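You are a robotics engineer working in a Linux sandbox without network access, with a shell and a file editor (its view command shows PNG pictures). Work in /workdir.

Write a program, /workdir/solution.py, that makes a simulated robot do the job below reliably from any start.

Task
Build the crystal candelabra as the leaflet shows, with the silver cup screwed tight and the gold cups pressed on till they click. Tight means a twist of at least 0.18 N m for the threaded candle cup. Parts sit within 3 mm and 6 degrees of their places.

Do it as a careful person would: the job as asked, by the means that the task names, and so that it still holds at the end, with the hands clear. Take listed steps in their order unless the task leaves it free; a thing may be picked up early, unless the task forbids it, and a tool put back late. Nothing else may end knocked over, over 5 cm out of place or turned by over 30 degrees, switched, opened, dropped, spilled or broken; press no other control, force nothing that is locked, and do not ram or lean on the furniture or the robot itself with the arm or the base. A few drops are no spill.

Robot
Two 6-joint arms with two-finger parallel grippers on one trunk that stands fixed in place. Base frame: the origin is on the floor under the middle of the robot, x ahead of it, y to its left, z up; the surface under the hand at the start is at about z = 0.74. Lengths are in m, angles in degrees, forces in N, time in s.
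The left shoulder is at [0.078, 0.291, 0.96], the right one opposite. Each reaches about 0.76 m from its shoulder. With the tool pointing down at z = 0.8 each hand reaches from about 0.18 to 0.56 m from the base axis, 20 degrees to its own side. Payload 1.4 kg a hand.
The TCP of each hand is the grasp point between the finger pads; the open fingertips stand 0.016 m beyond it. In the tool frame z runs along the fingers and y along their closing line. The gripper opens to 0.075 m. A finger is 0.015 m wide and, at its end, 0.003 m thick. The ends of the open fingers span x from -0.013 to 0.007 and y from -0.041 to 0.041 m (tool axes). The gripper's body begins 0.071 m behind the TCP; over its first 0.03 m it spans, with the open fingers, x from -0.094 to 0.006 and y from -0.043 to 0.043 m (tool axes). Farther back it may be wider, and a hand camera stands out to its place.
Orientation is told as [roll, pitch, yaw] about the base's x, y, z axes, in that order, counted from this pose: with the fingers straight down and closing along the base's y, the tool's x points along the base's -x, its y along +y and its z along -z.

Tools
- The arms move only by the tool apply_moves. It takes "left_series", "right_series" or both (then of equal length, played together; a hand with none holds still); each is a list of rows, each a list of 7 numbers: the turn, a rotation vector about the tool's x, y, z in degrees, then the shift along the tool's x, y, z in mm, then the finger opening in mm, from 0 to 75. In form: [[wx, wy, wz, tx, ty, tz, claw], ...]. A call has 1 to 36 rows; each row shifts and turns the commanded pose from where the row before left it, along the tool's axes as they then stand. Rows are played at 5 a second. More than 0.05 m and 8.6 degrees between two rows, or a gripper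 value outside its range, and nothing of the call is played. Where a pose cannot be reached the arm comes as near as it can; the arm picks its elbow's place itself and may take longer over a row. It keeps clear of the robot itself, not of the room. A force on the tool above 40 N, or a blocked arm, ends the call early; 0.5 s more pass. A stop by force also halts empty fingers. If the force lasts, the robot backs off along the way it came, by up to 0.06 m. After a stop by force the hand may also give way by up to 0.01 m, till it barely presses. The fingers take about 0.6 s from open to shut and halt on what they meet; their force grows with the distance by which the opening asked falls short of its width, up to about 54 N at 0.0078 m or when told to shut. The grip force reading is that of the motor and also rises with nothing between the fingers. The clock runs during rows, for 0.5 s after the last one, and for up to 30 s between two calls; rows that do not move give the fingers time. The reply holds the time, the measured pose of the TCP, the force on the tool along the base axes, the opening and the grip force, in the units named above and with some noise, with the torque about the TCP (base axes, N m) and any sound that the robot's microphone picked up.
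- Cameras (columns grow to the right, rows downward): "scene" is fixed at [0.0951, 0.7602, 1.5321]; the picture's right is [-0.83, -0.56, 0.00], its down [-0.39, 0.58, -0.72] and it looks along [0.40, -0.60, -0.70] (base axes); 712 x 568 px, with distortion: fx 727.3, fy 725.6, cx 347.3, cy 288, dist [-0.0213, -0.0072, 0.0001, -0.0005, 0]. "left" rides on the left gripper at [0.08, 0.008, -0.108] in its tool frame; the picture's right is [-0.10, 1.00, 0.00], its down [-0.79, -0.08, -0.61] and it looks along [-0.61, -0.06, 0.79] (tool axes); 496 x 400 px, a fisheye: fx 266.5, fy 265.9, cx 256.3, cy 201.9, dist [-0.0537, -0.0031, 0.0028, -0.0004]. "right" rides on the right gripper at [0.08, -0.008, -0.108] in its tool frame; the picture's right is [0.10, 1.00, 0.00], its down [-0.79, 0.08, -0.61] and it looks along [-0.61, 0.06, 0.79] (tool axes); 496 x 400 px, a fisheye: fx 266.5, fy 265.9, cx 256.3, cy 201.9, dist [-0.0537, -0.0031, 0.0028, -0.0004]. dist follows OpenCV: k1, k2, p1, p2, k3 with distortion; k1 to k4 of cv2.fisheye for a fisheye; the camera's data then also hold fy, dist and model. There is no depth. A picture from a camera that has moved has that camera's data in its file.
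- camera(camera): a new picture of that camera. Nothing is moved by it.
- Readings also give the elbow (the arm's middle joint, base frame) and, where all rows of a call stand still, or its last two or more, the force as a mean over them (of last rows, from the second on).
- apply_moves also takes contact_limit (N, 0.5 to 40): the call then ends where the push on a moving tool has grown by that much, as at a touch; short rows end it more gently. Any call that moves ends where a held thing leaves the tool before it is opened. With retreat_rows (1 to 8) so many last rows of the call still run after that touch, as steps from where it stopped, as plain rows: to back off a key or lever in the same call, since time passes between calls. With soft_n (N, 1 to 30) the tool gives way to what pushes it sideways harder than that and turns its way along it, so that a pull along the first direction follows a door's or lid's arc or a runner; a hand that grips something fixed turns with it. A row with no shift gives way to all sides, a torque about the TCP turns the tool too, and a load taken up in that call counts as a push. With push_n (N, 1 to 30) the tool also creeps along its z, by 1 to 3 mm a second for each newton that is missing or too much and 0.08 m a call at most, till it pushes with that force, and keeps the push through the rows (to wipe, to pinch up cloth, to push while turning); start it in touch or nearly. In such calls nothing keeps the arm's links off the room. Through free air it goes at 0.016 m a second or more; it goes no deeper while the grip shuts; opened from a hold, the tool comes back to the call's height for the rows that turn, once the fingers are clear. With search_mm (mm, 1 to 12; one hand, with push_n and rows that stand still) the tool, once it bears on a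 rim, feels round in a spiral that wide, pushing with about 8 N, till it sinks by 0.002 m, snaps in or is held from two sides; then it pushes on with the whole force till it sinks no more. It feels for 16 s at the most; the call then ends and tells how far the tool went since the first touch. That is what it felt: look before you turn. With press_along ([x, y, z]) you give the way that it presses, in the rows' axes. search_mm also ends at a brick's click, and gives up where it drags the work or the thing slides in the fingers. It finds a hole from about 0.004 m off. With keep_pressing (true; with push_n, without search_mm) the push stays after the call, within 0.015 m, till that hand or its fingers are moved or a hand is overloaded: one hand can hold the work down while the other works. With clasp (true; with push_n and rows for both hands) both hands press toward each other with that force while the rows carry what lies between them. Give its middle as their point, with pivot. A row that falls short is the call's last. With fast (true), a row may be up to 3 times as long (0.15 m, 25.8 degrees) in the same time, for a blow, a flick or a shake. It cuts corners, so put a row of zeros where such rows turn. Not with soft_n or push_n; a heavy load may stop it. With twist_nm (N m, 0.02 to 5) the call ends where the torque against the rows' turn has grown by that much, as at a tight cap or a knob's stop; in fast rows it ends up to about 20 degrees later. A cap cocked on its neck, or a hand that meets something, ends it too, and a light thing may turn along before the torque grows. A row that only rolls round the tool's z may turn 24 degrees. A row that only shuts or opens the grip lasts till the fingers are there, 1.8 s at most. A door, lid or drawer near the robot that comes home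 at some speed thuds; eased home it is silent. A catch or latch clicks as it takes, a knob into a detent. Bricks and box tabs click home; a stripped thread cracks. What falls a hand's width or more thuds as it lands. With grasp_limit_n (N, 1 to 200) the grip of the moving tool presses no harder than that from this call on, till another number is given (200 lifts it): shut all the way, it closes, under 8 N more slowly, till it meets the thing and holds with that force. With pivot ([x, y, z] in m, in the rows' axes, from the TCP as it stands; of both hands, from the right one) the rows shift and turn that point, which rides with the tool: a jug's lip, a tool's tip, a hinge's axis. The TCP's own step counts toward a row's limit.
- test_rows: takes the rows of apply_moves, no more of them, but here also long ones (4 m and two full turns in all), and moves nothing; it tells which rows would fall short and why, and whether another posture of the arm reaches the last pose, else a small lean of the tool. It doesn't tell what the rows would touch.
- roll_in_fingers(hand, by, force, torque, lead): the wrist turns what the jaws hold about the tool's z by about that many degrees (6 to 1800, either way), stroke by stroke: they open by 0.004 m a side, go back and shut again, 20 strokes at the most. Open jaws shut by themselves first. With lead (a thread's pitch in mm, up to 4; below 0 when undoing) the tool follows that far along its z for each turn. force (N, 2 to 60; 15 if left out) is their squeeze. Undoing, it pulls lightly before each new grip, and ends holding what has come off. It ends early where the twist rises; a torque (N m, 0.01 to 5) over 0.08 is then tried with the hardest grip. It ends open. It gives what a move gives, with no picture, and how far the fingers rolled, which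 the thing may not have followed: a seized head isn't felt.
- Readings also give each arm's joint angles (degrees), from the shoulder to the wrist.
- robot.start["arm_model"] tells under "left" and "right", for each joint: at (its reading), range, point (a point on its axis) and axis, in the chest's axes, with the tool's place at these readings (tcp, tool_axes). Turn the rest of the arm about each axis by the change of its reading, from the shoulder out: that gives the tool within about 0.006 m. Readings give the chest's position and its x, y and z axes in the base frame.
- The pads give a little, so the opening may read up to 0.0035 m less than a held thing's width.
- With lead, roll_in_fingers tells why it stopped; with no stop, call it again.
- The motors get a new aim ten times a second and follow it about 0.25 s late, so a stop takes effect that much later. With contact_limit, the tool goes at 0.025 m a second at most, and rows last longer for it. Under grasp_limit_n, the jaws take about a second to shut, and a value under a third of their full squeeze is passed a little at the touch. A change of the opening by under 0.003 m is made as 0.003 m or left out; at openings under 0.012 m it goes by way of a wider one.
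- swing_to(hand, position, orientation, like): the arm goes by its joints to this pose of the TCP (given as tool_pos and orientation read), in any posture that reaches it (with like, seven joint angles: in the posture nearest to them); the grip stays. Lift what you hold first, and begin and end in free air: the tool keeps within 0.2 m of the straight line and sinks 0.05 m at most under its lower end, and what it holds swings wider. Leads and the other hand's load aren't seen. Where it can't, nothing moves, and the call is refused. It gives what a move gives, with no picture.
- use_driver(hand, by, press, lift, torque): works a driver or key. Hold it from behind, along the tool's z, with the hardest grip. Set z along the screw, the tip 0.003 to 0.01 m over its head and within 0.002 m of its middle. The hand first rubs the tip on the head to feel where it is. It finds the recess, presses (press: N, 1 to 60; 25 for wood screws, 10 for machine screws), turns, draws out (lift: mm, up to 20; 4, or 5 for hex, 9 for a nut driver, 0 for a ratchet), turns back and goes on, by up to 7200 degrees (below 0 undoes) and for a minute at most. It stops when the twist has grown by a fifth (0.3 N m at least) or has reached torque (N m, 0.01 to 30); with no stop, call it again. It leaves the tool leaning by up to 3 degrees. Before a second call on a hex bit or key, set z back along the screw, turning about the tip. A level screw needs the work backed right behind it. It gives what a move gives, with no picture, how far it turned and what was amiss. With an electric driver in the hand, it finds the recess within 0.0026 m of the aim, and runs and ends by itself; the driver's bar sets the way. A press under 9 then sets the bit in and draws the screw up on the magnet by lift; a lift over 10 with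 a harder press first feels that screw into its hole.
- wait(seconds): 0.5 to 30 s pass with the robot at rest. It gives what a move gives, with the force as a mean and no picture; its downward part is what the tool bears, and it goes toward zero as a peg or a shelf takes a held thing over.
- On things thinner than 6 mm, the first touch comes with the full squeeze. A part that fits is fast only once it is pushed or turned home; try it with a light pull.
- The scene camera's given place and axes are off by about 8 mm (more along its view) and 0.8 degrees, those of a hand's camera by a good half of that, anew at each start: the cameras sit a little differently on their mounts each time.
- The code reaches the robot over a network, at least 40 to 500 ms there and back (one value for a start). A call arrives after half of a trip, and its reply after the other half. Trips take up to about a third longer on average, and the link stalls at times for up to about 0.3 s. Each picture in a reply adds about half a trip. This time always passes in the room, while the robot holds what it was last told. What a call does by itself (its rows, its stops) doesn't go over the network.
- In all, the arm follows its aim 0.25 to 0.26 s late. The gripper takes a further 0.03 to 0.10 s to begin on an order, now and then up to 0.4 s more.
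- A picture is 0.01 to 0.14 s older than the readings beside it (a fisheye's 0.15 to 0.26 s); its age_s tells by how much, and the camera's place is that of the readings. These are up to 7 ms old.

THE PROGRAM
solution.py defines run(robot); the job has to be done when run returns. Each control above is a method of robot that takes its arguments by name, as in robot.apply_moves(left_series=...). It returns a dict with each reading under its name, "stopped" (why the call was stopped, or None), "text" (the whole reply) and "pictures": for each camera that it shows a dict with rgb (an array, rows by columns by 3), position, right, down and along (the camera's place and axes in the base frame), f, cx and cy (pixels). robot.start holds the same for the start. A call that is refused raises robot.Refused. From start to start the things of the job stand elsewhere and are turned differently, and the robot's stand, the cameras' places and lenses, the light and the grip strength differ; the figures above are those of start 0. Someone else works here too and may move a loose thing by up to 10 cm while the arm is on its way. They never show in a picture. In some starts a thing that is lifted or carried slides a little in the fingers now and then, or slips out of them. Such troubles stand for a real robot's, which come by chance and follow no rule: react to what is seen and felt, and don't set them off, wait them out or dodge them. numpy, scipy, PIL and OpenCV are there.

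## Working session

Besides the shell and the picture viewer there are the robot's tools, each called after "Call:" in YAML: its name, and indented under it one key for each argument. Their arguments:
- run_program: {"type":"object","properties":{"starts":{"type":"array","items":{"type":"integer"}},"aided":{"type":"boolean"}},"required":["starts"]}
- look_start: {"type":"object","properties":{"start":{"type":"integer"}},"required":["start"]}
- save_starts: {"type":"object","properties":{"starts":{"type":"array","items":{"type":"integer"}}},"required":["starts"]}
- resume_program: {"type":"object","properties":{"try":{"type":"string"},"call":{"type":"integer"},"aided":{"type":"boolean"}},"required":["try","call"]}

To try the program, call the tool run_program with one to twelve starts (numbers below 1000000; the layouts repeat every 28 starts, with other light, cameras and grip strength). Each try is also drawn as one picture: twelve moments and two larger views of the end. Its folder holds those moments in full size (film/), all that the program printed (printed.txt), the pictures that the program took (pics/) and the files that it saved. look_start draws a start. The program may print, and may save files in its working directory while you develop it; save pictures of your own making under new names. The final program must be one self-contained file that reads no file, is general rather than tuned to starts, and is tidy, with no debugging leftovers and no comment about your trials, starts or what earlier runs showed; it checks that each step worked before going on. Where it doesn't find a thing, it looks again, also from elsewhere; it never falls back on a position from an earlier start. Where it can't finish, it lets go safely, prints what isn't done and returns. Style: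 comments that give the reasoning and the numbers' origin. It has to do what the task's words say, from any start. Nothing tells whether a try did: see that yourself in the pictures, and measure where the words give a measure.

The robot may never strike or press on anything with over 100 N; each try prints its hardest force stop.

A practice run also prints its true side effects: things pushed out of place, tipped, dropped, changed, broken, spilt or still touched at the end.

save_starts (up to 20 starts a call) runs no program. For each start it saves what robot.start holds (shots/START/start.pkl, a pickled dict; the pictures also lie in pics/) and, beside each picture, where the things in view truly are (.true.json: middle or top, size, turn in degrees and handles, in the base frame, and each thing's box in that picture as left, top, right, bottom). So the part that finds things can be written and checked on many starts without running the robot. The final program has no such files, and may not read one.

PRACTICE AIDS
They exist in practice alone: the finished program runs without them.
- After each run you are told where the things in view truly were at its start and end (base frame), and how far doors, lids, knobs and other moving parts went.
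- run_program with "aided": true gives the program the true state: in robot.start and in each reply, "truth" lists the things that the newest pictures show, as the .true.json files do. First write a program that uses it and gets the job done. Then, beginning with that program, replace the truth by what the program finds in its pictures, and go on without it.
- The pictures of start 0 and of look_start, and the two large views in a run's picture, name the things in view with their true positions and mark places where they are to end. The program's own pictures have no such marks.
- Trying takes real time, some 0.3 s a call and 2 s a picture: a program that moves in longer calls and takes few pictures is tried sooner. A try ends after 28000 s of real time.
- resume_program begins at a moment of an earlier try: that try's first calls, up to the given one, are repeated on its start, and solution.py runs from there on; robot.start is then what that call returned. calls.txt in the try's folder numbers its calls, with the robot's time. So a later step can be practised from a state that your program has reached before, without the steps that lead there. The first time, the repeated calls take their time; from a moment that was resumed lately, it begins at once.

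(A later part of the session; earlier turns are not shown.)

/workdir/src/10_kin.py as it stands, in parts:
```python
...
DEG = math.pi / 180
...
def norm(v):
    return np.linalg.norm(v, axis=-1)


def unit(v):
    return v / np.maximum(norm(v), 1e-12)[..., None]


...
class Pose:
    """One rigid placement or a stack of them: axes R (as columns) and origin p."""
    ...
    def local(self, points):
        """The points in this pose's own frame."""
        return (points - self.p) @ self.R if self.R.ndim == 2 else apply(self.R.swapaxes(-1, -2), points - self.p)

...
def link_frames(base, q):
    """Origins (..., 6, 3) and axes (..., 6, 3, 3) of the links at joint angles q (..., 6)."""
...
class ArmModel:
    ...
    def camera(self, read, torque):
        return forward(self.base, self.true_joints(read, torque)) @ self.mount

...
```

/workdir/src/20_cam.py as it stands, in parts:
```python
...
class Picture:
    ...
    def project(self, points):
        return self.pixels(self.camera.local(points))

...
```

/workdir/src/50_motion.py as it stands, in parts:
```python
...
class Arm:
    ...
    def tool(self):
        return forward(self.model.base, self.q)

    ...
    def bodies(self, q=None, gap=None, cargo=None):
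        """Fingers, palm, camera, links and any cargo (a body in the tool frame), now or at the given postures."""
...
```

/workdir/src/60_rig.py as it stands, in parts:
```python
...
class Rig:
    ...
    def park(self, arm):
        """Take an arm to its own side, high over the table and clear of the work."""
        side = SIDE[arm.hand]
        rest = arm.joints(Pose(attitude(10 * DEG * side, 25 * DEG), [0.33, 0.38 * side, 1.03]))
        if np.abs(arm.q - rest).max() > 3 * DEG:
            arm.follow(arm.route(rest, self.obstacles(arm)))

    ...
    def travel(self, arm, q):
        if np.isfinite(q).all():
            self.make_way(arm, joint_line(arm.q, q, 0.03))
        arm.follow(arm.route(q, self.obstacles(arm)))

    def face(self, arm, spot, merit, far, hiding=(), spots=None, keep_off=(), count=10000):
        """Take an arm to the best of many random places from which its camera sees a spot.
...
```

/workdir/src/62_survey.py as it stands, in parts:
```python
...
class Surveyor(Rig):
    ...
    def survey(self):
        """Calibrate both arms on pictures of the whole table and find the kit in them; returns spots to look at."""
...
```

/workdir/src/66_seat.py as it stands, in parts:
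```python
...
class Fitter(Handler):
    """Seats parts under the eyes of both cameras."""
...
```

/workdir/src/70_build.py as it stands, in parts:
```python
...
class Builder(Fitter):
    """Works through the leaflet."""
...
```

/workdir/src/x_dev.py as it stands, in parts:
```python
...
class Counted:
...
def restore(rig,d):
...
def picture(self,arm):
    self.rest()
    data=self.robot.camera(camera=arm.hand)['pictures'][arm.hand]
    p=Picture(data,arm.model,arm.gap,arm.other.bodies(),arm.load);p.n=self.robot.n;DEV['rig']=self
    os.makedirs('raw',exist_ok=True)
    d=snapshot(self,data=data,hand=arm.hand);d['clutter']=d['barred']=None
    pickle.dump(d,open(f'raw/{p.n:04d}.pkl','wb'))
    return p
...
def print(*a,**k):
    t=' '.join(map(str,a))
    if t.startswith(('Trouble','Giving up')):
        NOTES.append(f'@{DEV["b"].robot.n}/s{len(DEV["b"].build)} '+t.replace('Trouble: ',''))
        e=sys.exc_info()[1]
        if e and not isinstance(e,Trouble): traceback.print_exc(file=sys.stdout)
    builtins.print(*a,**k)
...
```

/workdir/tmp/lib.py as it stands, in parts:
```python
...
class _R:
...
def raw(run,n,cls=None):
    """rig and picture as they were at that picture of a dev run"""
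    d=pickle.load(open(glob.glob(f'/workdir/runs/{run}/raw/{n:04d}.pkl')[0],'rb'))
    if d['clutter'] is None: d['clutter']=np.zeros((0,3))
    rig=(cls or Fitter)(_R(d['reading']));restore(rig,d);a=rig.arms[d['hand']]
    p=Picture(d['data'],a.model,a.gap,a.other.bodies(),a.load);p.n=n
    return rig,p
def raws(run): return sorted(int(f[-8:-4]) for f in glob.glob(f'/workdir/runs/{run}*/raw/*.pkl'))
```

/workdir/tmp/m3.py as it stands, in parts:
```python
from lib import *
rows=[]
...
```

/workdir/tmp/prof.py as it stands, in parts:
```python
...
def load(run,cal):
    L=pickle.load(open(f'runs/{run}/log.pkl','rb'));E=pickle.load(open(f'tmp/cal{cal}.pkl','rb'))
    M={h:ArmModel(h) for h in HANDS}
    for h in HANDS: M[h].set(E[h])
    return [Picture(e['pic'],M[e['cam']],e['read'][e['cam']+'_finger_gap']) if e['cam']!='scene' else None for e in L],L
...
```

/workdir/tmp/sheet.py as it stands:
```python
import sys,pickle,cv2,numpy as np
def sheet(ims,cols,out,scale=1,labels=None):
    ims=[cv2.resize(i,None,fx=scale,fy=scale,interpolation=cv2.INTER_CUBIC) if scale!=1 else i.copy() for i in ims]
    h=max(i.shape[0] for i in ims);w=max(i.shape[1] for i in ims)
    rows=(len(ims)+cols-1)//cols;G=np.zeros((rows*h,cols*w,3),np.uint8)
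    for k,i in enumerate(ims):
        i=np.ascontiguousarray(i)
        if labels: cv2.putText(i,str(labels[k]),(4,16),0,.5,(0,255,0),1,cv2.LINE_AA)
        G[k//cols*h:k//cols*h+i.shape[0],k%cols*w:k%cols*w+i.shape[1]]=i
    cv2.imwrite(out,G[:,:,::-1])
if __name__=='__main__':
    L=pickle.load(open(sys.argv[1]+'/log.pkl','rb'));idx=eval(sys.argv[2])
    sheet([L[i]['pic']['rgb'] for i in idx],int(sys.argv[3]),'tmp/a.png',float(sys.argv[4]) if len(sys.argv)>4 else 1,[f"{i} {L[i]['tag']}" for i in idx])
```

```bash
cd /workdir; export OMP_NUM_THREADS=1 OPENBLAS_NUM_THREADS=1; cat tmp/lib.py; cat src/20_cam.py; cat src/30_shapes.py
```

```text
import glob,pickle,sys,time
sys.path.insert(0,'/workdir/tmp')
from sheet import sheet
for _f in sorted(glob.glob('/workdir/src/[0-9]*.py')): exec(compile(open(_f).read(),_f,'exec'))
np.set_printoptions(precision=2,suppress=True,linewidth=170)
def overlay(p,bodies,others=(),size=400,zoom=None,centre=None,gain=1.3,draw=True):
    """crop round the bodies with their model edges"""
    c=p.project(bodies[0].middle if centre is None else centre)
    r=zoom or max(14,1.25*bodies[0].shape.radius*p.focal[0]/norm(bodies[0].middle-p.camera.p))
    k=size/(2*r);M=np.array([[-k,0,size/2+k*c[0]],[0,-k,size/2+k*c[1]]])
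    im=cv2.warpAffine(np.clip(p.rgb*gain,0,255).astype('u1'),M,(size,size),flags=cv2.INTER_CUBIC)
    if draw:
        pts,t,w=visible_edges(bodies,p,list(others))
        for x in p.project(pts)@M[:,:2].T+M[:,2]: cv2.circle(im,(int(x[0]*8),int(x[1]*8)),8,(0,255,0),-1,cv2.LINE_AA,3)
    return im
exec(open('/workdir/src/x_dev.py').read().split("DEV={")[0].split("def overlay")[0])
class _R:
    def __init__(s,reading): s.start=reading;s.n=0
def raw(run,n,cls=None):
    """rig and picture as they were at that picture of a dev run"""
    d=pickle.load(open(glob.glob(f'/workdir/runs/{run}/raw/{n:04d}.pkl')[0],'rb'))
    if d['clutter'] is None: d['clutter']=np.zeros((0,3))
    rig=(cls or Fitter)(_R(d['reading']));restore(rig,d);a=rig.arms[d['hand']]
    p=Picture(d['data'],a.model,a.gap,a.other.bodies(),a.load);p.n=n
    return rig,p
def raws(run): return sorted(int(f[-8:-4]) for f in glob.glob(f'/workdir/runs/{run}*/raw/*.pkl'))
# ======================================================================================
# Pictures, and the calibration of both arms from them
# ======================================================================================

class Picture:
    """One picture of a hand camera with the camera's true place; `others` are the bodies of the other arm."""

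    def __init__(self, data, model, gap, others=(), load=NO_LOAD):
        self.model, self.hand, self.others = model, model.hand, list(others)
        self.rgb = np.asarray(data["rgb"], np.uint8)
        self.focal = np.array([data["f"], data["fy"]])
        self.middle = np.array([data["cx"], data["cy"]])
        self.bend = np.r_[np.asarray(data["dist"], float)[::-1], 1.0]
        axes = np.array([data["right"], data["down"], data["along"]]).T
        told = Pose(turn(rotvec(axes)), data["position"])
        self.read = inverse(model.stated, told @ camera_mount(self.hand).inv())
        self.torque = model.torque(self.read, load)
        self.place()
        self.free = self.off_gripper(gap)

    @property
    @functools.lru_cache(10)  # an edge map takes 10 MB, and a fit uses eight pictures at most
    def edges(self):
        return EdgeMap(self.rgb)

    def off_gripper(self, gap):
        """The pixels that show neither the hand's own gripper nor the black rim of the fisheye."""
        lit = cv2.blur(self.rgb.max(2), (3, 3)) > 14
        rows, columns = np.indices(lit.shape)
        centre = np.hypot(columns - self.middle[0], rows - self.middle[1]) < 0.9 * self.focal[0]
        free = cv2.erode((lit | centre).astype(np.uint8), np.ones((9, 9), np.uint8), borderValue=0)
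        return self.blank(free, gripper(self.hand, self.tool, gap)[:3])

    def blank(self, mask, bodies):
        """Clear the pixels of a mask that show these bodies, and three more all round."""
        for body in bodies:
            for solid in body.shape.solids:
                local = self.camera.local(body.pose @ solid.creases[0])
                if len(local := local[local[:, 2] > 0]):
                    outline = cv2.convexHull((self.pixels(local) * 4).astype(np.int32))
                    cv2.fillConvexPoly(mask, outline, 0, shift=2)
                    cv2.polylines(mask, [outline], True, 0, 6, shift=2)
        return mask

    def place(self, nudge=np.zeros(6)):
        """Place the camera by the arm's model, nudged by a small turn and shift."""
        camera = self.model.camera(self.read, self.torque)
        self.camera = Pose(turn(nudge[:3]) @ camera.R, camera.p + nudge[3:])
        self.tool = self.camera @ self.model.mount.inv()

    def pixels(self, local):
        """Pixels of points given in the camera's own axes (OpenCV's fisheye model)."""
        off = np.hypot(local[..., 0], local[..., 1])
        theta = np.arctan2(off, local[..., 2])
        reach = theta * np.polyval(self.bend, np.minimum(theta, 1.4) ** 2) / np.maximum(off, 1e-9)
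        return self.middle + self.focal * local[..., :2] * reach[..., None]

    def project(self, points):
        return self.pixels(self.camera.local(points))

    def local_rays(self, pixels):
        """The lines of sight through pixels, in the camera's own axes."""
        xy = (pixels - self.middle) / self.focal
        theta = reach = np.maximum(norm(xy), 1e-9)
        for _ in range(8):
            theta = reach / np.polyval(self.bend, theta**2)
        return np.concatenate([xy * (np.sin(theta) / reach)[..., None], np.cos(theta)[..., None]], -1)



# ======================================================================================
# Shapes. One description serves to keep clear of a thing (signed distance, surface dots)
# and to find it in a picture (the edges that it shows from a given eye).
# ======================================================================================

def spaced(length, step):
    """Evenly spread shares of a length, about a step apart."""
    count = max(1, int(math.ceil(length / step)))
    return (np.arange(count) + 0.5) / count


class Lathe:
    """A turned solid: its section as (radius, height) corners in mm, anticlockwise."""

    CELL, BORDER = 0.2 * MM, 12 * MM

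    def __init__(self, section, at=(0, 0, 0)):
        self.at, self.corners = np.array(at) * MM, np.array(section, float) * MM
        self.sides = np.roll(self.corners, -1, 0) - self.corners
        self.normals = unit(self.sides[:, ::-1] * [1, -1])
        self.outer = 2 * self.corners[:, 0] + self.sides[:, 0] > 0  # the axis itself is no surface
        self.low = np.array([0, self.corners[:, 1].min() - self.BORDER])
        self.high = self.corners.max(0) + self.BORDER
        self.creases = self.rings()

    def around(self, rz, angle):
        return flat(angle) * rz[..., :1] + UP * rz[..., 1:]

    def rings(self):
        """Points on the corner circles: place, tangent, the two faces' normals, length."""
        counts = np.where(self.corners[:, 0] > 0, np.clip(self.corners[:, 0] * 3200, 20, 90), 0).astype(int)
        k = np.repeat(np.arange(len(counts)), counts)
        angle = np.concatenate([spaced(n, 1) for n in counts if n]) * 2 * math.pi
        return (self.at + self.around(self.corners[k], angle), flat(angle + math.pi / 2),
                self.around(self.normals[k - 1], angle), self.around(self.normals[k], angle),
                2 * math.pi * self.corners[k, 0] / counts[k])

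    def flanks(self, eye):
        """Points on the straight lines along which the cones turn away from the eye."""
        eye = eye - self.at
        with np.errstate(divide="ignore", invalid="ignore"):
            cos = (((self.corners - [0, eye[2]]) * self.normals).sum(1) / (self.normals[:, 0] * norm(eye[:2])))
        sides = np.nonzero(self.outer & (np.abs(cos) < 1))[0]
        shares = [spaced(norm(self.sides[k]), 2 * MM) for k in sides] * 2
        counts = np.array([len(s) for s in shares], int)
        k = np.repeat(np.r_[sides, sides], counts)
        angle = math.atan2(eye[1], eye[0]) + np.arccos(cos[k]) * np.repeat([1] * len(sides) + [-1] * len(sides), counts)
        rz = self.corners[k] + self.sides[k] * np.concatenate(shares + [[]])[:, None]
        return (self.at + self.around(rz, angle), self.around(unit(self.sides[k]), angle),
                self.around(self.normals[k], angle), norm(self.sides[k]) / np.repeat(counts, counts))

    def table(self):
        """The signed distance from the section, over radius and height."""
        rz = grid(*[np.arange(a, b + self.CELL, self.CELL) for a, b in zip(self.low, self.high)])
        gap, inside = np.full(rz.shape[:2], 1.0), np.zeros(rz.shape[:2], bool)
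        for corner, side in zip(self.corners[self.outer], self.sides[self.outer]):
            off = rz - corner
            gap = np.minimum(gap, norm(off - np.clip(off @ side / (side @ side), 0, 1)[..., None] * side))
            if side[1]:
                share = (off[..., 1] + 1e-8) / side[1]
                inside ^= (share >= 0) & (share < 1) & (off[..., 0] < share * side[0])
        return np.where(inside, -gap, gap)

    def distance(self, points):
        """Signed distance; beyond the table's border it is told rather too short than too long."""
        points = points - self.at
        r, z = np.hypot(points[..., 0], points[..., 1]), points[..., 2]
        near_r, near_z = np.minimum(r, self.high[0]), np.clip(z, self.low[1], self.high[1])
        row, column = (near_r / self.CELL + 0.5).astype(int), ((near_z - self.low[1]) / self.CELL + 0.5).astype(int)
        return self.table[row, column] + 0.7 * np.hypot(r - near_r, z - near_z)

    def dots(self, step):
        rz = np.concatenate([corner + side * (spaced(norm(side), step)[:, None] - 0.5 / math.ceil(norm(side) / step))
                             for corner, side in zip(self.corners[self.outer], self.sides[self.outer])]
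                            + [self.corners[~self.outer]])
        return self.at + np.concatenate([self.around(p, 2 * math.pi * spaced(p[0] * 8, step)) for p in rz])


class Convex:
    """The hull of some corners (mm)."""

    def __init__(self, corners):
        self.corners = np.array(corners, float) * MM
        hull = ConvexHull(self.corners)
        self.faces, self.planes = hull.simplices, np.unique(hull.equations.round(6), axis=0)
        rows = []
        for i, neighbours in enumerate(hull.neighbors):
            for corner, k in enumerate(neighbours):
                one, two = hull.equations[[i, k], :3]
                if i < k and one @ two < 0.9999:
                    a, b = self.corners[np.delete(self.faces[i], corner)]
                    shares = spaced(norm(b - a), 2.5 * MM)
                    rows += [(a + (b - a) * s, unit(b - a), one, two, norm(b - a) / len(shares)) for s in shares]
        self.creases = [np.array(column) for column in zip(*rows)]

    @staticmethod
    def box(x, y, z):
        return Convex([(a, b, c) for a in x for b in y for c in z])

    def flanks(self, eye):
        return np.zeros((0, 3)), np.zeros((0, 3)), np.zeros((0, 3)), np.zeros(0)

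    def distance(self, points):
        return (points @ self.planes[:, :3].T + self.planes[:, 3]).max(-1)

    def dots(self, step):
        dots = [self.corners]
        for a, b, c in self.corners[self.faces]:
            u, v = np.meshgrid(*[np.linspace(0, 1, int(norm(side) / step * 2) + 2) for side in (b - a, c - a)])
            dots.append(a + u[u + v <= 1, None] * (b - a) + v[u + v <= 1, None] * (c - a))
        return np.concatenate(dots)


def thin_out(points, step):
    """One of the points for each cell of this size."""
    return points[np.sort(np.unique(np.round(points / step).astype(int), axis=0, return_index=True)[1])]


class Shape:
    """A union of solids, with dots on its surface about `step` mm apart."""

    def __init__(self, name, solids, step=3.0):
        self.name, self.solids = name, solids
        dots = np.concatenate([solid.dots(step * MM) for solid in solids])
        self.hull = dots[ConvexHull(dots).vertices]
        self.corners = thin_out(self.hull, 10 * MM)
        self.dots = thin_out(np.r_[self.hull, dots], 0.8 * step * MM)
        self.middle = (dots.min(0) + dots.max(0)) / 2
        self.radius = norm(dots - self.middle).max()
        self.creases = [np.concatenate(column) for column in zip(*[solid.creases for solid in solids])]

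    def distance(self, points):
        return np.minimum.reduce([solid.distance(points) for solid in self.solids])

    def edges(self, eye):
        """Outlines and sharp creases that face the eye: points, tangents, outward normals, weights."""
        points, tangents, one, two, length = self.creases
        front = ((eye - points) * one).sum(1) > 0, ((eye - points) * two).sum(1) > 0
        outline = front[0] != front[1]
        # A crease between two lit faces shows from some 40 degrees on, and less clearly than an outline.
        keep = outline | (front[0] & front[1] & ((one * two).sum(1) < 0.75))
        found = [(points[keep], tangents[keep], unit(one + two)[keep], (length * np.where(outline, 1, 0.6))[keep])]
        return [np.concatenate(column) for column in zip(*found, *[solid.flanks(eye) for solid in self.solids])]


class Body:
    """A shape at a pose."""

    def __init__(self, shape, pose):
        self.shape, self.pose = shape, pose

    @property
    def middle(self):
        return self.pose @ self.shape.middle

    def dots(self):
        return self.pose @ self.shape.dots

    def distance(self, points):
        return self.shape.distance(self.pose.local(points))


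def hidden(points, eye, bodies):
    """Which points a body or the table hides from the eye (by marching along each line of sight)."""
    way, far = unit(eye - points), norm(eye - points)
    blocked = points[:, 2] < TABLE - 2 * MM
    for body in bodies:
        along = ((body.middle - points) * way).sum(1)
        half = np.sqrt(np.maximum(body.shape.radius**2 - norm(body.middle - points) ** 2 + along**2, 0))
        gone, end = np.maximum(along - half, 0), np.minimum(along + half, far - 15 * MM)
        live = np.nonzero(~blocked & (gone < end))[0]
        start, heading = body.pose.local(points), way @ body.pose.R
        while len(live):
            gap = body.shape.distance(start[live] + heading[live] * gone[live, None])
            blocked[live[gap < 0]] = True
            gone[live] += np.maximum(gap, 1 * MM + 0.02 * gone[live])
            live = live[(gap >= 0) & (gone[live] < end[live])]
    return blocked
```

```bash
cd /workdir; export OMP_NUM_THREADS=1 OPENBLAS_NUM_THREADS=1; cd tmp; cat > w1.py <<'E'
# pictures in which the other arm's wrist link is seen from the side
from lib import *
out=[]
for run in ['050_start30','050_start31','050_start33','051_start39','051_start42','051_start44']:
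    for n in raws(run):
        if n<80: continue
        d=pickle.load(open(f'/workdir/runs/{run}/raw/{n:04d}.pkl','rb'))
        d['clutter']=np.zeros((0,3));rig=Fitter(_R(d['reading']));restore(rig,d);a=rig.arms[d['hand']];o=a.other
        cam=a.tool@a.model.mount
        org,ax=link_frames(o.model.base,o.q)
        L=Pose(ax[3],org[3]);c=cam.local(L@np.array([.07,0,.06]))
        off=np.degrees(np.arctan2(np.hypot(c[0],c[1]),c[2]));v=unit(L.local(cam.p)-np.array([.07,0,.06]))
        if off<42 and c[1]/c[2]<0.4: out.append((run,n,round(off),round(norm(c),2),np.round(v,2)))
pickle.dump(out,open('w1.pkl','wb'))
print(len(out))
for o in sorted(out,key=lambda o:-abs(o[4][1]))[:20]: print(o)
print()
for o in sorted(out,key=lambda o:-abs(o[4][0]))[:8]: print(o)
E
sed -i 's/^from lib import \*/from lib import *\nfrom lib import _R/' w1.py; time python3 w1.py
```

```text
149
('051_start39', 235, 27, np.float64(0.35), array([-0.09,  0.99, -0.08]))
('051_start39', 204, 17, np.float64(0.37), array([-0.21,  0.98,  0.03]))
('051_start39', 208, 18, np.float64(0.37), array([-0.18,  0.98,  0.01]))
('050_start30', 843, 15, np.float64(0.37), array([-0.08, -0.97, -0.21]))
('050_start30', 847, 14, np.float64(0.37), array([-0.04, -0.97, -0.24]))
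('050_start30', 856, 16, np.float64(0.4), array([-0.  , -0.97, -0.26]))
('050_start33', 846, 14, np.float64(0.35), array([-0.1 , -0.97, -0.23]))
('050_start33', 850, 16, np.float64(0.35), array([-0.1 , -0.97, -0.24]))
('051_start39', 266, 16, np.float64(0.38), array([-0.14,  0.97, -0.22]))
('051_start39', 270, 18, np.float64(0.38), array([-0.11,  0.97, -0.23]))
('051_start39', 643, 10, np.float64(0.36), array([-0.16,  0.97, -0.2 ]))
('051_start39', 647, 11, np.float64(0.36), array([-0.13,  0.97, -0.2 ]))
('051_start39', 656, 10, np.float64(0.36), array([-0.16,  0.97, -0.19]))
('051_start39', 955, 39, np.float64(0.39), array([-0.1 ,  0.97, -0.2 ]))
('051_start44', 751, 26, np.float64(0.33), array([-0.21,  0.97, -0.11]))
('050_start33', 584, 25, np.float64(0.36), array([-0.24, -0.96, -0.17]))
('050_start33', 588, 26, np.float64(0.36), array([-0.22, -0.96, -0.2 ]))
('050_start33', 858, 18, np.float64(0.38), array([-0.08, -0.96, -0.28]))
('050_start33', 876, 17, np.float64(0.34), array([-0.25, -0.96, -0.09]))
('050_start33', 880, 19, np.float64(0.35), array([-0.25, -0.96, -0.1 ]))

('050_start33', 420, 26, np.float64(0.31), array([ 0.94, -0.24, -0.23]))
('050_start33', 412, 27, np.float64(0.32), array([ 0.93, -0.25, -0.26]))
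('050_start33', 408, 28, np.float64(0.32), array([ 0.92, -0.24, -0.29]))
('050_start30', 489, 22, np.float64(0.28), array([0.8 , 0.57, 0.21]))
('050_start30', 480, 20, np.float64(0.27), array([0.78, 0.58, 0.23]))
('051_start44', 282, 22, np.float64(0.28), array([ 0.78, -0.61,  0.14]))
('050_start30', 409, 15, np.float64(0.37), array([ 0.76, -0.63, -0.17]))
('050_start30', 476, 16, np.float64(0.26), array([0.75, 0.6 , 0.27]))
real	0m4.272s
user	0m2.873s
sys	0m0.288s
```

```bash
cd /workdir; export OMP_NUM_THREADS=1 OPENBLAS_NUM_THREADS=1; cd tmp; cat > w2.py <<'E'
from lib import *
def show(run,n,at=(.06,0,.04),k=3,r=75,size=520):
    rig,p=raw(run,n);o=rig.arms[p.hand].other
    org,ax=link_frames(o.model.base,o.q);L=Pose(ax[k],org[k]);c=p.project(L@np.array(at))
    s=size/(2*r);M=np.array([[-s,0,size/2+s*c[0]],[0,-s,size/2+s*c[1]]])
    im=cv2.warpAffine((255*(p.rgb/255)**0.55).astype('u1'),M,(size,size),flags=cv2.INTER_CUBIC)
    for b,col in zip(o.bodies(),[(0,255,0)]*4+[(255,0,0),(0,128,255),(255,255,0),(255,0,255)]):
        for so in b.shape.solids:
            pts=b.pose@so.creases[0];pts=pts[p.camera.local(pts)[:,2]>0]
            for x in p.project(pts)@M[:,:2].T+M[:,2]: cv2.circle(im,(int(x[0]*8),int(x[1]*8)),5,col,-1,cv2.LINE_AA,3)
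    return im
if __name__=='__main__':
    ims=[show(*a) for a in [('051_start39',235),('051_start39',204),('050_start30',843),('050_start33',420),('050_start30',489),('051_start44',282)]]
    cv2.imwrite('a.png',np.vstack([np.hstack(ims[:3]),np.hstack(ims[3:])])[:,:,::-1])
E
rm -f a.png; python3 w2.py
```

```text
(no output)
```

View /workdir/tmp/a.png

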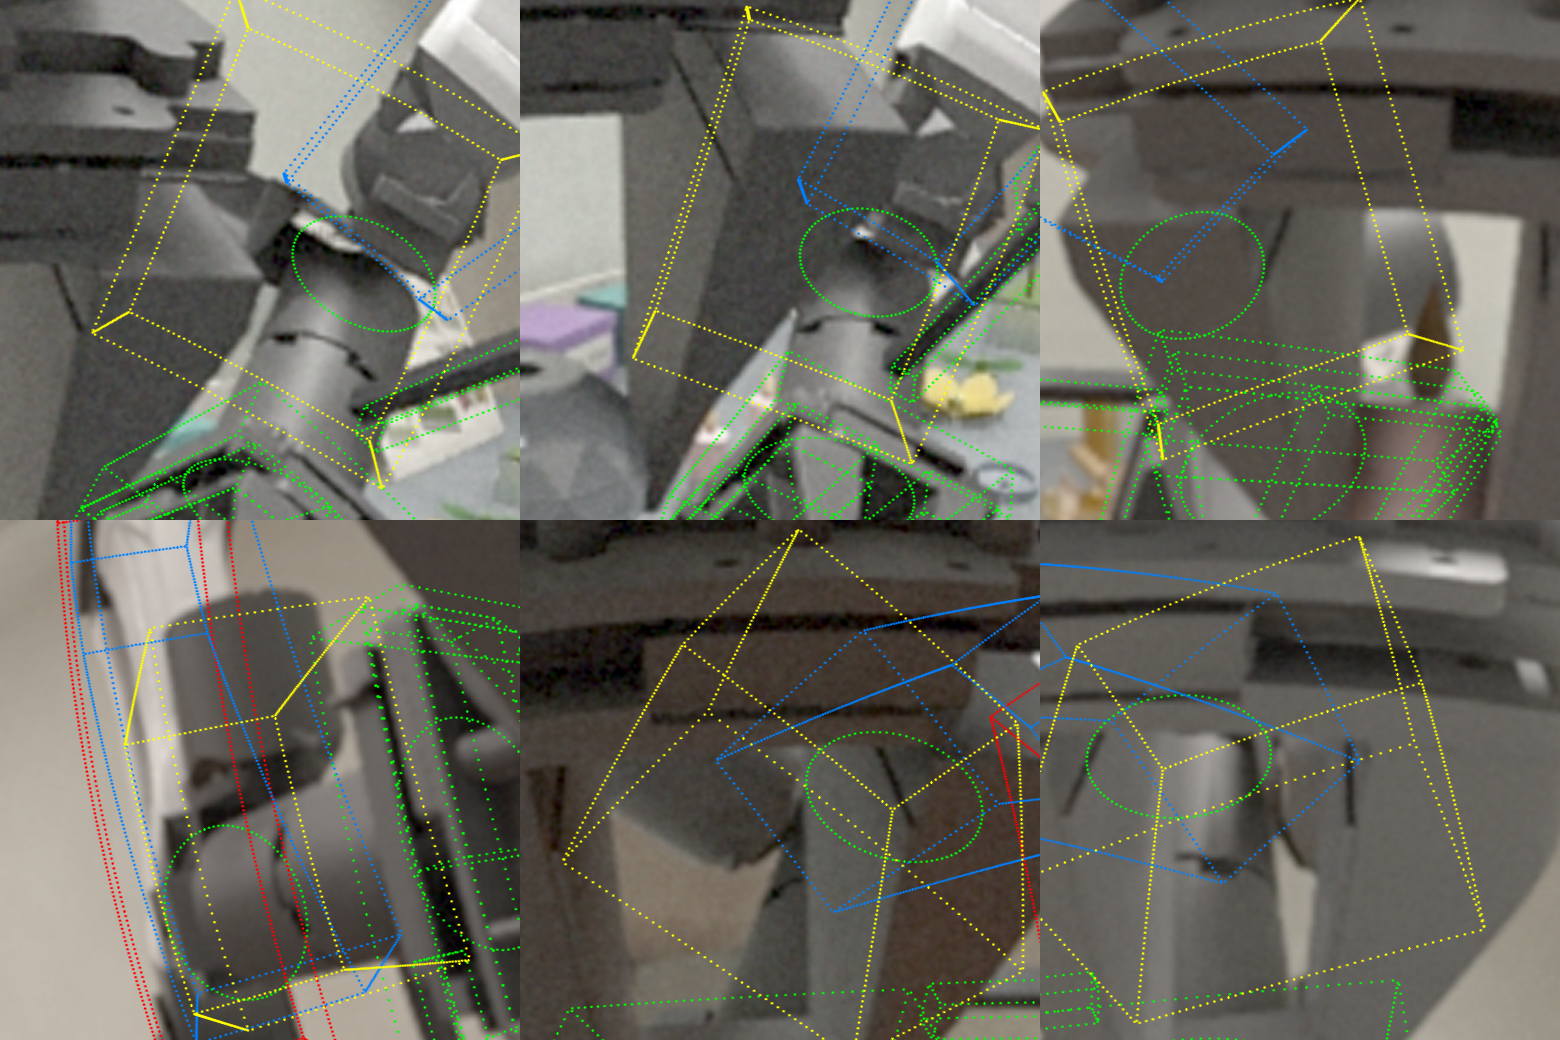

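```bash
cd /workdir; cat tmp/build.sh; cat src/62_survey.py
```

```text
#!/bin/bash
# build.sh [extra files...]: solution.py = numbered modules + extras
cd /workdir && cat src/[0-9]*.py "$@" > solution.py && python3 -c "compile(open('solution.py').read(),'s','exec')"


# ======================================================================================
# Taking stock of the table, and looking again for what is missed
# ======================================================================================

# Postures of the left arm (degrees; the right one mirrors them) from which its camera covers its half
# of the table. They were picked to tell as much as can be about the arm's errors, with the hand above
# z = 0.95 (the rod ends at 0.91) and short of the leaflet.
SURVEY = np.array([(-9, -10, 25, 68, 3, -22), (-34, 19, -6, 78, 33, -92), (-30, 33, -30, 72, 14, -106),
                   (8, 49, -48, 67, -1, -110), (-25, 5, 16, 79, -25, -101), (-40, 5, 25, 10, 15, -60),
                   (29, 28, -20, 77, 3, -39), (-4, 22, -10, 78, 0, -26), (-19, 18, -7, 62, 3, 20),
                   (-27, 30, -25, 77, -1, 37), (-45, 12, 5, 30, -5, 10), (-7, 17, 4, 78, 24, 65),
                   (2, 27, -20, 78, 0, 60), (-29, 51, -52, 48, -2, 110), (1, 42, -38, 56, -1, 110),
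                   (33, 28, -22, 70, -23, 89), (37, 7, 10, 65, -36, 77), (41, -33, 41, 59, -23, 46),
                   (30, -15, 45, 10, -45, 50)]) * DEG
# What lies on the table, large things first; the tilts (degrees) in which each is laid out, and those in which it
# can also come to rest after a fall. They follow from the sections.
LARGE = {FOOT: 1, CROSS_ARM: 1, EMPTY_BLOCK: 1, CANDLE_BLOCK: 1}
SMALL = {SMALL_BALL: 1, LARGE_BALL: 2, DISH: 3, DROP: 4, RING: 1, GOLD_CUP: 2, SILVER_CUP: 1}
LAID_OUT = {shape: (0,) for shape in COLOURS} | {DROP: (84.5,), GOLD_CUP: (90,), SILVER_CUP: (90, 74), CANDLE: (90,)}
FALLEN = {DISH: (180,), SMALL_BALL: (81, 47), LARGE_BALL: (75, 43), RING: (90,), GOLD_CUP: (67, 0, 180),
          SILVER_CUP: (0, 180), CANDLE: (0,)}
RESTS = {shape: tilts + FALLEN.get(shape, ()) for shape, tilts in LAID_OUT.items()}
# A find's merit is the score of its fit (less if under 300 pixels of edge show), with some credit for its colours.
# The right thing gets 0.2 to 0.8, a wrong one seldom over 0.15; a likely find is only accepted from close by.
SURE, LIKELY = 0.22, 0.14
LOOKALIKE = {RING: GOLD_CUP, GOLD_CUP: RING}  # alike in colour and width; only the better fit tells them apart


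def overlap(a, b):
    return norm(a.middle - b.middle) < 10 * MM or b.distance(a.dots()).min() < -2.5 * MM


def likeliest(doubts):
    """The three best of some spots with merits."""
    return [spot for _, spot in sorted(doubts, key=lambda doubt: -doubt[0])[:3]]


class Surveyor(Rig):
    """Finds things."""

    def __init__(self, robot):
        super().__init__(robot)
        self.barred = False  # the cells of a chart that lie under wide things other than the kit's

    def look_round(self):
        """Pictures of the whole table."""
        pictures = []
        for arm in self.arms.values():
            self.park(arm.other)
            arm.claw = WIDE_OPEN
            for posture in SURVEY * np.where([1, 0, 0, 0, 1, 1], SIDE[arm.hand], 1):
                if not self.parts or arm.has_room(posture, self.obstacles(arm), 20 * MM):
                    self.travel(arm, posture)
                    pictures.append(self.picture(arm))
        self.park(arm)
        return pictures

    def look_at(self, spot):
        """Steep pictures of a spot on the table from three sides."""
        arm, pictures = self.arms["left" if spot[1] > 0 else "right"], []
        self.park(arm.other)
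        for heading in np.array([-60, 180, 60]) * DEG:
            wish = unit(UP + 0.45 * flat(heading))
            self.face(arm, spot * [1, 1, 0] + UP * TABLE, lambda out: 12 * out @ wish, (0.21, 0.45))
            pictures.append(self.picture(arm))
        return pictures

    def confirm(self, part, pictures, edge=70):
        """Fit a resting part where it was: True if it is there, False if not, None if too few pixels of edge show."""
        family = self.family(part)
        others, close = self.others(*family), min(norm(picture.camera.p - part.middle) for picture in pictures) < 0.35
        # A part that has been missed before and found again may just show badly from where the hand looks.
        least = max(0.45 * min(part.score, 0.45) * 0.75**part.misses, 0.11)
        guess = on_table(family, 3 * MM, 4 * DEG)
        search(guess, pictures, others, 800, 1.5)
        fit([guess], pictures, others)
        there = bool(guess.score > least) if guess.seen > edge * len(pictures) else None
        if not (there and close):  # from far away the place is told no better than it is known
            guess.set(0 * guess.state)
        return there

    def miss(self, part):
        """Count a part as lost because it does not show where it was."""
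        part.home, part.misses = (part.pose, part.host), part.misses + 1
        self.lose(part)

    def mind_tall(self, pictures):
        """Miss the tall things that these pictures show to be gone; returns them."""
        tall = [part for part in self.parts if part.shape in TALL and not part.built]
        gone = [part for part in tall if self.confirm(part, pictures, 200) is False]
        for part in gone:
            self.miss(part)
        return gone

    def find(self, chart, rests, rise=0.0):
        """Put lost things where the chart shows them; returns the spots in doubt, with their merits.

        `rests` maps the shapes to their tilts, and `rise` is how far the table's height may be off. All shapes
        compete for each spot, the best fit first. What is then still missing gets a second round on the rest.
        """
        finds, tried, doubts = [], set(), []
        for _ in range(2):
            wanted = collections.Counter(part.shape for part in self.lost)
            for shape in [shape for shape in rests if wanted[shape] or wanted[LOOKALIKE.get(shape)]]:
                seeds = [(*seed, tilt) for tilt in rests[shape] for seed in chart.seeds(shape, tilt, wanted[shape] + 4)]
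                for strength, poses, tilt in seeds:
                    key = (shape, tilt, *np.round(poses[0] @ shape.middle, 2))
                    if key not in tried and strength > 0.5 * max(seed[0] for seed in seeds):
                        guess = try_poses(shape, poses, chart.pictures, self.parts, rise)
                        # A ball that lies aslant looks much like an upright one, and is much rarer.
                        merit = guess.score * min(guess.seen / 300, 1) * (1 if tilt in LAID_OUT[shape] else 0.85)
                        merit += 0.3 * (min(strength, 0.8) - 0.6)
                        finds.append((merit, guess.score, guess.bodies[0]))
                        tried.add(key)
            taken, doubts = list(self.parts), []
            for merit, score, body in sorted(finds, key=lambda find: -find[0]):
                if any(overlap(body, other) for other in taken):
                    continue
                taken.append(body)
                close = all(norm(picture.camera.p - body.middle) < 0.34 for picture in chart.pictures)
                alike = [part for part in self.lost if part.shape is body.shape]
                for part in sorted(alike, key=lambda part: norm(part.middle - body.middle) if part.pose else 1)[:1]:
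                    if merit > (LIKELY if close else SURE):
                        part.score = score
                        self.regain(part, body.pose)
                        chart.erase(body)
                    else:
                        doubts.append((merit, body.middle))
        return doubts

    def seek(self, pictures):
        """Look for all that is lost in these pictures, however it may lie; returns the spots in doubt."""
        chart = Chart(pictures, self.parts, self.barred)
        for part in self.parts:
            chart.erase(part, 3 * MM)
        return likeliest(self.find(chart, RESTS))

    def look_near(self, spot):
        """See what has changed round a spot."""
        def check(borne):
            near = [part for part in self.parts if not part.built and norm((part.middle - spot)[:2]) < 0.12]
            for part in near:
                if bool(part.host) == borne and self.confirm(part, pictures) is False:
                    self.miss(part)

        pictures = self.look_at(spot)
        check(borne=False)
        self.seek(pictures)
        for part in [part for part in self.lost if part.home and norm((part.home[0].p - spot)[:2]) < 0.15]:
            self.try_home(part, pictures)
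        check(borne=True)  # only now is it known where the candles' block stands

    def try_home(self, part, pictures):
        """See whether a lost part is just where it was last at rest."""
        (pose, host), last = part.home, part.pose
        taken = any(overlap(Body(part.shape, pose), other) for other in self.others(host))
        self.regain(part, pose, host)
        if not (there := not taken and self.confirm(part, pictures)):
            self.lose(part)
            part.pose, part.home = last, part.home if there is None else None

    def restock(self, spots, thorough=True):
        """Find what is lost: round these spots, then all over the table, then where a small part may hide."""
        for spot in spots:
            if self.lost:
                self.look_near(spot)
        if self.lost and thorough:
            self.restock(self.seek(self.look_round()) + self.nooks(), False)

    def nooks(self):
        """Spots beside the large things, behind which a small one may hide."""
        return [part.pose @ (end * part.shape.hull.max(0) * [1.2, 0, 0])
                for part in self.parts if part.shape in (EMPTY_BLOCK, CANDLE_BLOCK, FOOT) for end in (1, -1)]

    def level(self, pictures):
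        """Turn and lift the arms' frame so that the things found stand on a level table at its stated height."""
        parts = [part for part in self.parts if not part.host]
        if not parts:
            raise Trouble("nothing of the kit is to be seen")
        places, heights = np.array([part.middle for part in parts]), np.array([height(part) for part in parts])
        middle = places.mean(0)
        slopes = np.c_[places[:, 1] - middle[1], middle[0] - places[:, 0], np.ones(len(parts))]
        *tilt, lift = np.linalg.solve(slopes.T @ slopes + np.diag([0.003, 0.003, 0]), -slopes.T @ heights)
        move = placed(0 * UP).turned(turn(np.r_[tilt, 0]), middle).shifted(UP * lift)
        for arm in self.arms.values():
            base = move @ arm.model.base
            arm.model.set(np.r_[arm.model.errors[:18], rotvec(base.R), base.p - arm.model.stated.p])
        for picture in pictures:
            picture.camera, picture.tool = move @ picture.camera, move @ picture.tool
            picture.others = [Body(body.shape, move @ body.pose) for body in picture.others]
        for part in self.parts:
            part.pose = part.pose.shifted(move @ part.middle - part.middle)

    def take_stock(self, pictures):
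        """Find the kit, and what else is in the way; returns the spots in doubt."""
        self.lost = [Part(shape) for shape, count in {**LARGE, **SMALL}.items() for _ in range(count)]
        block = next(part for part in self.lost if part.shape is CANDLE_BLOCK)
        block.riders = [(Part(CANDLE, host=block), placed(hole * MM)) for hole in CANDLE_HOLES]
        doubts = []
        for shapes, rise in ((LARGE, 4 * MM), (SMALL, 1.5 * MM)):
            doubts += self.find(Chart(pictures, self.parts), {shape: LAID_OUT[shape] for shape in shapes}, rise)
            self.level(pictures)
        for part in self.parts:
            part.pose = part.pose.shifted(UP * (CANDLE_HOLES[0, 2] * MM * bool(part.host) - height(part)))
            guess, others = on_table([part], 1.5 * MM, 2 * DEG), self.others(part)
            fit([guess], best_views(part, pictures, others, 8), others)
            part.score = guess.score
        chart = Chart(pictures, self.parts)
        for part in self.parts:
            chart.erase(part)
        self.clutter, self.barred = chart.clutter(), chart.wide()
        return likeliest(doubts)

    def survey(self):
        """Calibrate both arms on pictures of the whole table and find the kit in them; returns spots to look at."""
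        self.parts, self.lost = [], []
        # Until the table has been seen, anything may stand on it as high as the rod, or as the leaflet at the back.
        across = np.arange(-0.75, 0.75, 0.015)
        self.clutter = np.r_[grid(np.arange(0.2, 0.71, 0.015), across, [0.915]).reshape(-1, 3),
                             grid([0.70], across, np.arange(0.93, 1.1, 0.015)).reshape(-1, 3)]
        pictures, calibration = self.look_round(), Calibration({hand: arm.model for hand, arm in self.arms.items()})
        for picture in pictures:
            calibration.add(picture)
        calibration.solve()
        doubts = self.take_stock(pictures)
        # The chart goes by the majority of the pictures, so what has been moved of late shows only in the last ones.
        return [part.middle for part in self.mind_tall(pictures[-8:])] + doubts + self.nooks()
```

```bash
cd /workdir; cat src/70_build.py
```

```text
# ======================================================================================
# The job
# ======================================================================================

# The leaflet's steps: the part, the step whose part bears it, its place on that one and the height at which
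# it first engages (mm). The heights add up from the parts' sizes. The far drop is hung first, so that the
# hand need not reach over the others.
STEPS = [(FOOT, None, (0, 0, 0), 0),
         (LARGE_BALL, 0, (0, 0, 26), ROD_TOP), (RING, 0, (0, 0, 60), ROD_TOP), (LARGE_BALL, 0, (0, 0, 74), ROD_TOP),
         (CROSS_ARM, 0, (0, 0, 108), ROD_TOP),
         *[(DROP, 4, eye - (0, 0, 37), 10) for eye in EYES[[3, 0, 1, 2]]],
         (SMALL_BALL, 0, (0, 0, 124), ROD_TOP), (DISH, 0, (0, 0, 154), ROD_TOP),
         *[(DISH, 4, post + (0, 0, 28), 42) for post in POSTS],
         (SILVER_CUP, 0, (0, 0, 163), ROD_TOP), *[(GOLD_CUP, 4, post + (0, 0, 33), 42) for post in POSTS],
         (CANDLE, 13, (0, 0, 19), 41), (CANDLE, 14, (0, 0, 13), 35), (CANDLE, 15, (0, 0, 13), 35)]
# What a step may fail with: besides a Trouble, geometry that has no solution shows as one of the others.
MISHAPS = (Trouble, ValueError, LookupError, ArithmeticError, cv2.error)


def ghost_at(site):
    """The finished candelabra at a site, step by step."""
    bodies = [Body(FOOT, Pose(about(2, 90 * DEG), site))]
    for shape, host, place, _ in STEPS[1:]:
        bodies.append(Body(shape, bodies[host].pose @ placed(np.array(place) * MM)))
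    return bodies


class Builder(Fitter):
    """Works through the leaflet."""

    def __init__(self, robot):
        super().__init__(robot)
        self.build = {}  # for each step that is done, its part

    def loose(self, shape):
        """The parts of a shape that are still to be used; lost ones are looked for once they are needed."""
        for looked in (False, True):
            if parts := [part for part in self.parts if part.shape is shape and not part.built]:
                return parts
            if not looked:
                self.restock([part.middle for part in self.lost if part.pose and part.shape is shape])
        raise Trouble(f"no {shape.name} is to be found")

    def choose_site(self):
        """The site in front of the chest where least is in the way."""
        sites = grid(np.arange(0.32, 0.45, 0.01), np.arange(-0.14, 0.15, 0.01), [TABLE]).reshape(-1, 3)
        sites = sites[from_shoulder(sites) < 0.395]  # farther out no hand can point straight down at the silver cup
        outlines = [body.dots()[:, :2] for body in ghost_at(np.zeros(3))]
        base, whole = cKDTree(outlines[0]), cKDTree(np.concatenate(outlines))
        # For each kind of thing: what it has to be clear of, from and to which distance (mm) that matters, and how
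        # much. What is used early has only the foot to fear; what stays where it is must leave room for the hands.
        needs = {FOOT: (base, 0, 1, 0), LARGE_BALL: (base, 10, 30, 1), RING: (base, 10, 30, 1),
                 CROSS_ARM: (base, 10, 30, 3), EMPTY_BLOCK: (whole, 10, 50, 20), CANDLE_BLOCK: (whole, 10, 110, 20),
                 None: (whole, 10, 50, 20)}
        cost = 4 * np.abs(sites[:, 1])
        for shape, dots in [(part.shape, part.dots()) for part in self.parts if not part.host] + [(None, self.clutter)]:
            tree, near, far, weight = needs.get(shape, (whole, 15, 70, 1))
            offsets = (thin_out(dots * [1, 1, 0], 8 * MM) - sites[:, None])[..., :2]
            gap = tree.query(offsets, distance_upper_bound=far * MM)[0].min(1, initial=1) / MM
            cost += weight * np.clip((far - gap) / (far - near), 0, 1) ** 2
        return sites[np.argmin(cost)]

    def in_the_way(self, part):
        """Whether a part lies where the foot is to stand, or could not be reached once the work has grown."""
        if part.shape not in PINCHES and part.shape is not CROSS_ARM or norm(part.middle - self.ghost[0].middle) > 0.3:
            return False
        if not part.host and self.ghost[0].distance(part.dots()).min() < 10 * MM:
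            return True
        last = max(k for k, body in enumerate(self.ghost) if body.shape is part.shape)
        now, then = (self.easiest(part, self.obstacles(but=self.loose(FOOT), more=self.ghost[:k])) for k in (0, last))
        return bool(now) and (not then or then.cost > now.cost + 1.2)

    def place_foot(self):
        """Clear a site and stand the foot on it."""
        foot, = self.loose(FOOT)
        self.ghost = self.ghost or ghost_at(self.choose_site())
        site = self.ghost[0].pose.p
        for _ in range(len(STEPS)):
            if parts := [part for part in self.parts if self.in_the_way(part)]:
                self.fetch_one(parts)
            else:
                break
        if norm(foot.pose.p - site) > 8 * MM:
            if not (plan := self.plan([foot], self.ghost[0])):
                raise Trouble("no hand can move the foot")
            arm = plan[1].arm
            self.take(plan[1])
            self.see_held(arm, [self.picture(arm)])
            self.set_down(arm, site=site)
            foot.pose = placed(np.r_[foot.pose.p[:2], TABLE])
            if not self.confirm(foot, [self.picture(arm)]) or norm(foot.pose.p - site) > 8 * MM:
                self.miss(foot)
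                raise Trouble("the foot does not stand at its site")
        foot.built, self.ghost = True, ghost_at(foot.pose.p)
        return foot

    def fetch_one(self, parts):
        """Move one of these parts to a spare spot or, if none can be got hold of, one of their neighbours."""
        near = [other for part in parts for other in self.others(*parts) if other.shape in PINCHES and not other.built
                and norm(other.middle - part.middle) < 0.1]
        for part in sorted(parts, key=lambda part: part.misses) + near:
            if self.fetch(part):
                return
        raise Trouble(f"no hand can get hold of the {parts[0]}")

    def pick(self, seat):
        """Get a part for a seat into a hand; returns the arm, and the other hand's ways if that is to take over."""
        for arm in self.arms.values():
            if arm.held:  # from the try before
                if arm.held.shape is seat.shape and arm.grip.square:
                    return arm, None
                self.set_down(arm)
        # A part that is very awkward to take where it lies is first moved with whatever grip is easiest.
        for limit in (7, np.inf, np.inf, np.inf):
            if (plan := self.plan(parts := self.loose(seat.shape), seat.entered())) and plan[0] < limit:
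                self.take(plan[1])
                return plan[1].arm, plan[2]
            self.fetch_one(parts)
        raise Trouble(f"no hand can bring the {seat.shape.name} to its place")

    def install(self, seat):
        """Bring a part to its seat, and return it."""
        arm, puts = self.pick(seat)
        part = arm.held
        self.see_held(arm, [self.picture(arm)])
        if puts or not self.present(arm, seat):
            self.hand_over(arm, puts or ways_to_put(arm.other, seat.entered(), self.obstacles()))
            if not self.present(arm := arm.other, seat):
                raise Trouble(f"the {part} sits awry in the fingers")
        self.heard = ""
        try:
            self.sink(arm, seat, self.enter(arm, seat))
            if part.shape is GOLD_CUP:
                self.press(arm)
            self.let_go(arm)
        except Slip:  # it may well have slid into its place
            self.regain(part, part.pose)
            arm.set_claw(arm.width + SPARE)
        part.pose = Pose(swing(part.pose.axis, UP) @ part.pose.R, seat.host.pose @ seat.place)
        self.back_off(arm)
        if not self.sits(part, seat, [self.picture(arm), self.picture(arm.other)]):
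            self.lose(part)
            raise Trouble(f"the {part} does not show in its place")
        if part.shape is CROSS_ARM and part.pose.R[1, 0] < 0:
            part.pose = part.pose @ spun(math.pi)  # both ends are alike; the steps count from the left one
        return part

    def free_hands(self, keep=False):
        """Set down (or keep) the part in hand and let go of anything else, wherever a step was broken off."""
        for arm in sorted(self.arms.values(), key=lambda arm: bool(arm.held)):
            arm.relax()
            if arm.held and not arm.held.built:
                if not keep:
                    self.set_down(arm)
            elif arm.held or not arm.claw:
                arm.held = None
                arm.set_claw(min(max(arm.gap, arm.width or 0) + SPARE, WIDE_OPEN))
                self.back_off(arm)

    def recover(self, keep):
        """Lift the hands over whatever may have been moved, free them, and look for what has got lost."""
        for arm in self.arms.values():
            for veil in self.veils():
                under = veil[0, 2] + 25 * MM - TABLE - min(height(body) for body in arm.bodies() + [arm.held] if body)
                if under > 0 and norm(veil - arm.tool.p).min() < 0.15:
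                    q = arm.line(arm.tool, arm.tool.shifted(UP * under))
                    arm.glide(forward(arm.model.base, q[max(0, np.argmin(np.r_[arm.model.slack(q) > 0, False]) - 1)]))
        self.free_hands(keep and not self.veils())
        if not any(arm.held for arm in self.arms.values()):
            self.restock([part.middle for part in self.lost if part.pose], thorough=bool(self.veils()))

    def insist(self, action, *arguments, tries=8):
        """Do something; when it goes wrong, tidy up and begin it again, every other time with the part still in hand.

        A posture that has failed is shunned from then on. A surprise counts as a third of a try only.
        """
        failures = surprises = 0
        for arm in self.arms.values():
            arm.shunned = arm.shunned[:0]
        while failures + surprises / 3 < tries:
            try:
                self.attempt = None
                if failures or surprises:
                    self.recover(keep=bool(self.build) and (failures % 2 or not failures))
                return action(*arguments)
            except Surprise as trouble:
                print(f"Trouble: {trouble}.")
                surprises += 1
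            except MISHAPS as trouble:
                print(f"Trouble: {trouble}.")
                failures += 1
                for arm, posture in [self.attempt] if self.attempt else []:
                    arm.shunned = np.r_[arm.shunned, [posture]]
        raise Trouble("too many tries have failed")

    def seat(self, step):
        shape, host, place, top = STEPS[step]
        return Seat(shape, self.build[host], place, top)

    def do_step(self, step):
        """Do one step of the leaflet; it counts as done only once it has been seen, heard or felt to be."""
        if not step:
            self.build[step] = self.insist(self.place_foot)
            return
        part = self.insist(lambda: self.install(self.seat(step)))
        if part.shape is SILVER_CUP:
            self.insist(self.tighten, part)
        if part.shape is GOLD_CUP and not part.fast:
            self.insist(self.press_again, part, tries=3)
        self.build[step] = part

    def inspect(self):
        """Look the finished work over; a drop or a candle that has been knocked out since counts as not done."""
        pictures = self.view_build(self.build[4].middle)
        for step, part in list(self.build.items()):
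            if part.shape in (DROP, CANDLE) and not self.sits(part, self.seat(step), pictures):
                del self.build[step]
                self.lose(part)

    def assemble(self):
        """Find the kit, work through the leaflet, and mend what the last look shows to be amiss."""
        spots = self.insist(self.survey, tries=2)
        self.insist(lambda: self.restock(spots, thorough=bool(self.veils())), tries=3)
        for _ in range(2):
            for step in range(len(STEPS)):
                if step not in self.build:
                    self.do_step(step)
            self.insist(self.inspect, tries=2)
            if len(self.build) == len(STEPS):
                break

    def withdraw(self):
        """Set down whatever is still held, and take both hands clear of the work."""
        self.free_hands()
        for arm in self.arms.values():
            self.park(arm)


def run(robot):
    builder = Builder(robot)
    for stage in (builder.assemble, lambda: builder.insist(builder.withdraw, tries=3)):
        try:
            stage()
        except MISHAPS as trouble:
            print(f"Giving up: {trouble}.")
    undone = collections.Counter(shape.name for step, (shape, *_) in enumerate(STEPS) if step not in builder.build)
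    if undone:
        print("Not done:", ", ".join(f"{count} x {name}" for name, count in undone.items()))
    else:
        print("The candelabra is built.")
```

```bash
cd /workdir; grep -n checkpoint runs/051_start41/printed.txt; cat > tmp/e40.py <<'E'

def run(robot):
    b=Builder(Counted(robot));b.survey();L,Rr=b.arms['left'],b.arms['right']
    for q in ([-50,20,0,70,0,0],[-45,15,20,-20,0,90],[-60,10,10,40,0,0]):
        q=np.array(q)*DEG
        b.park(Rr);b.travel(L,q)
        org,ax=link_frames(L.model.base,L.q)
        for k,at,d in ((3,(.05,0,.04),(0,-1,0)),(3,(.05,0,.04),(0.5,0,1)),(2,(.1,0,.04),(0,-1,0)),(1,(0,0,.2),(0,-1,0))):
            P=Pose(ax[k],org[k]);w=P.R@unit(np.array(d,float))
            try:
                b.face(Rr,P@np.array(at),lambda out:25*out@w,(0.2,0.36));p=b.picture(Rr);builtins.print('PIC',p.n,k,at,P.local(p.camera.p))
            except Trouble as e: builtins.print(e)
E
echo /workdir/runs/051_start41/ck_00.pkl > tmp/CK; tmp/build.sh src/x_dev.py tmp/e40.py
```

```text
21:== checkpoint 00 at call 117 t=153.1
```

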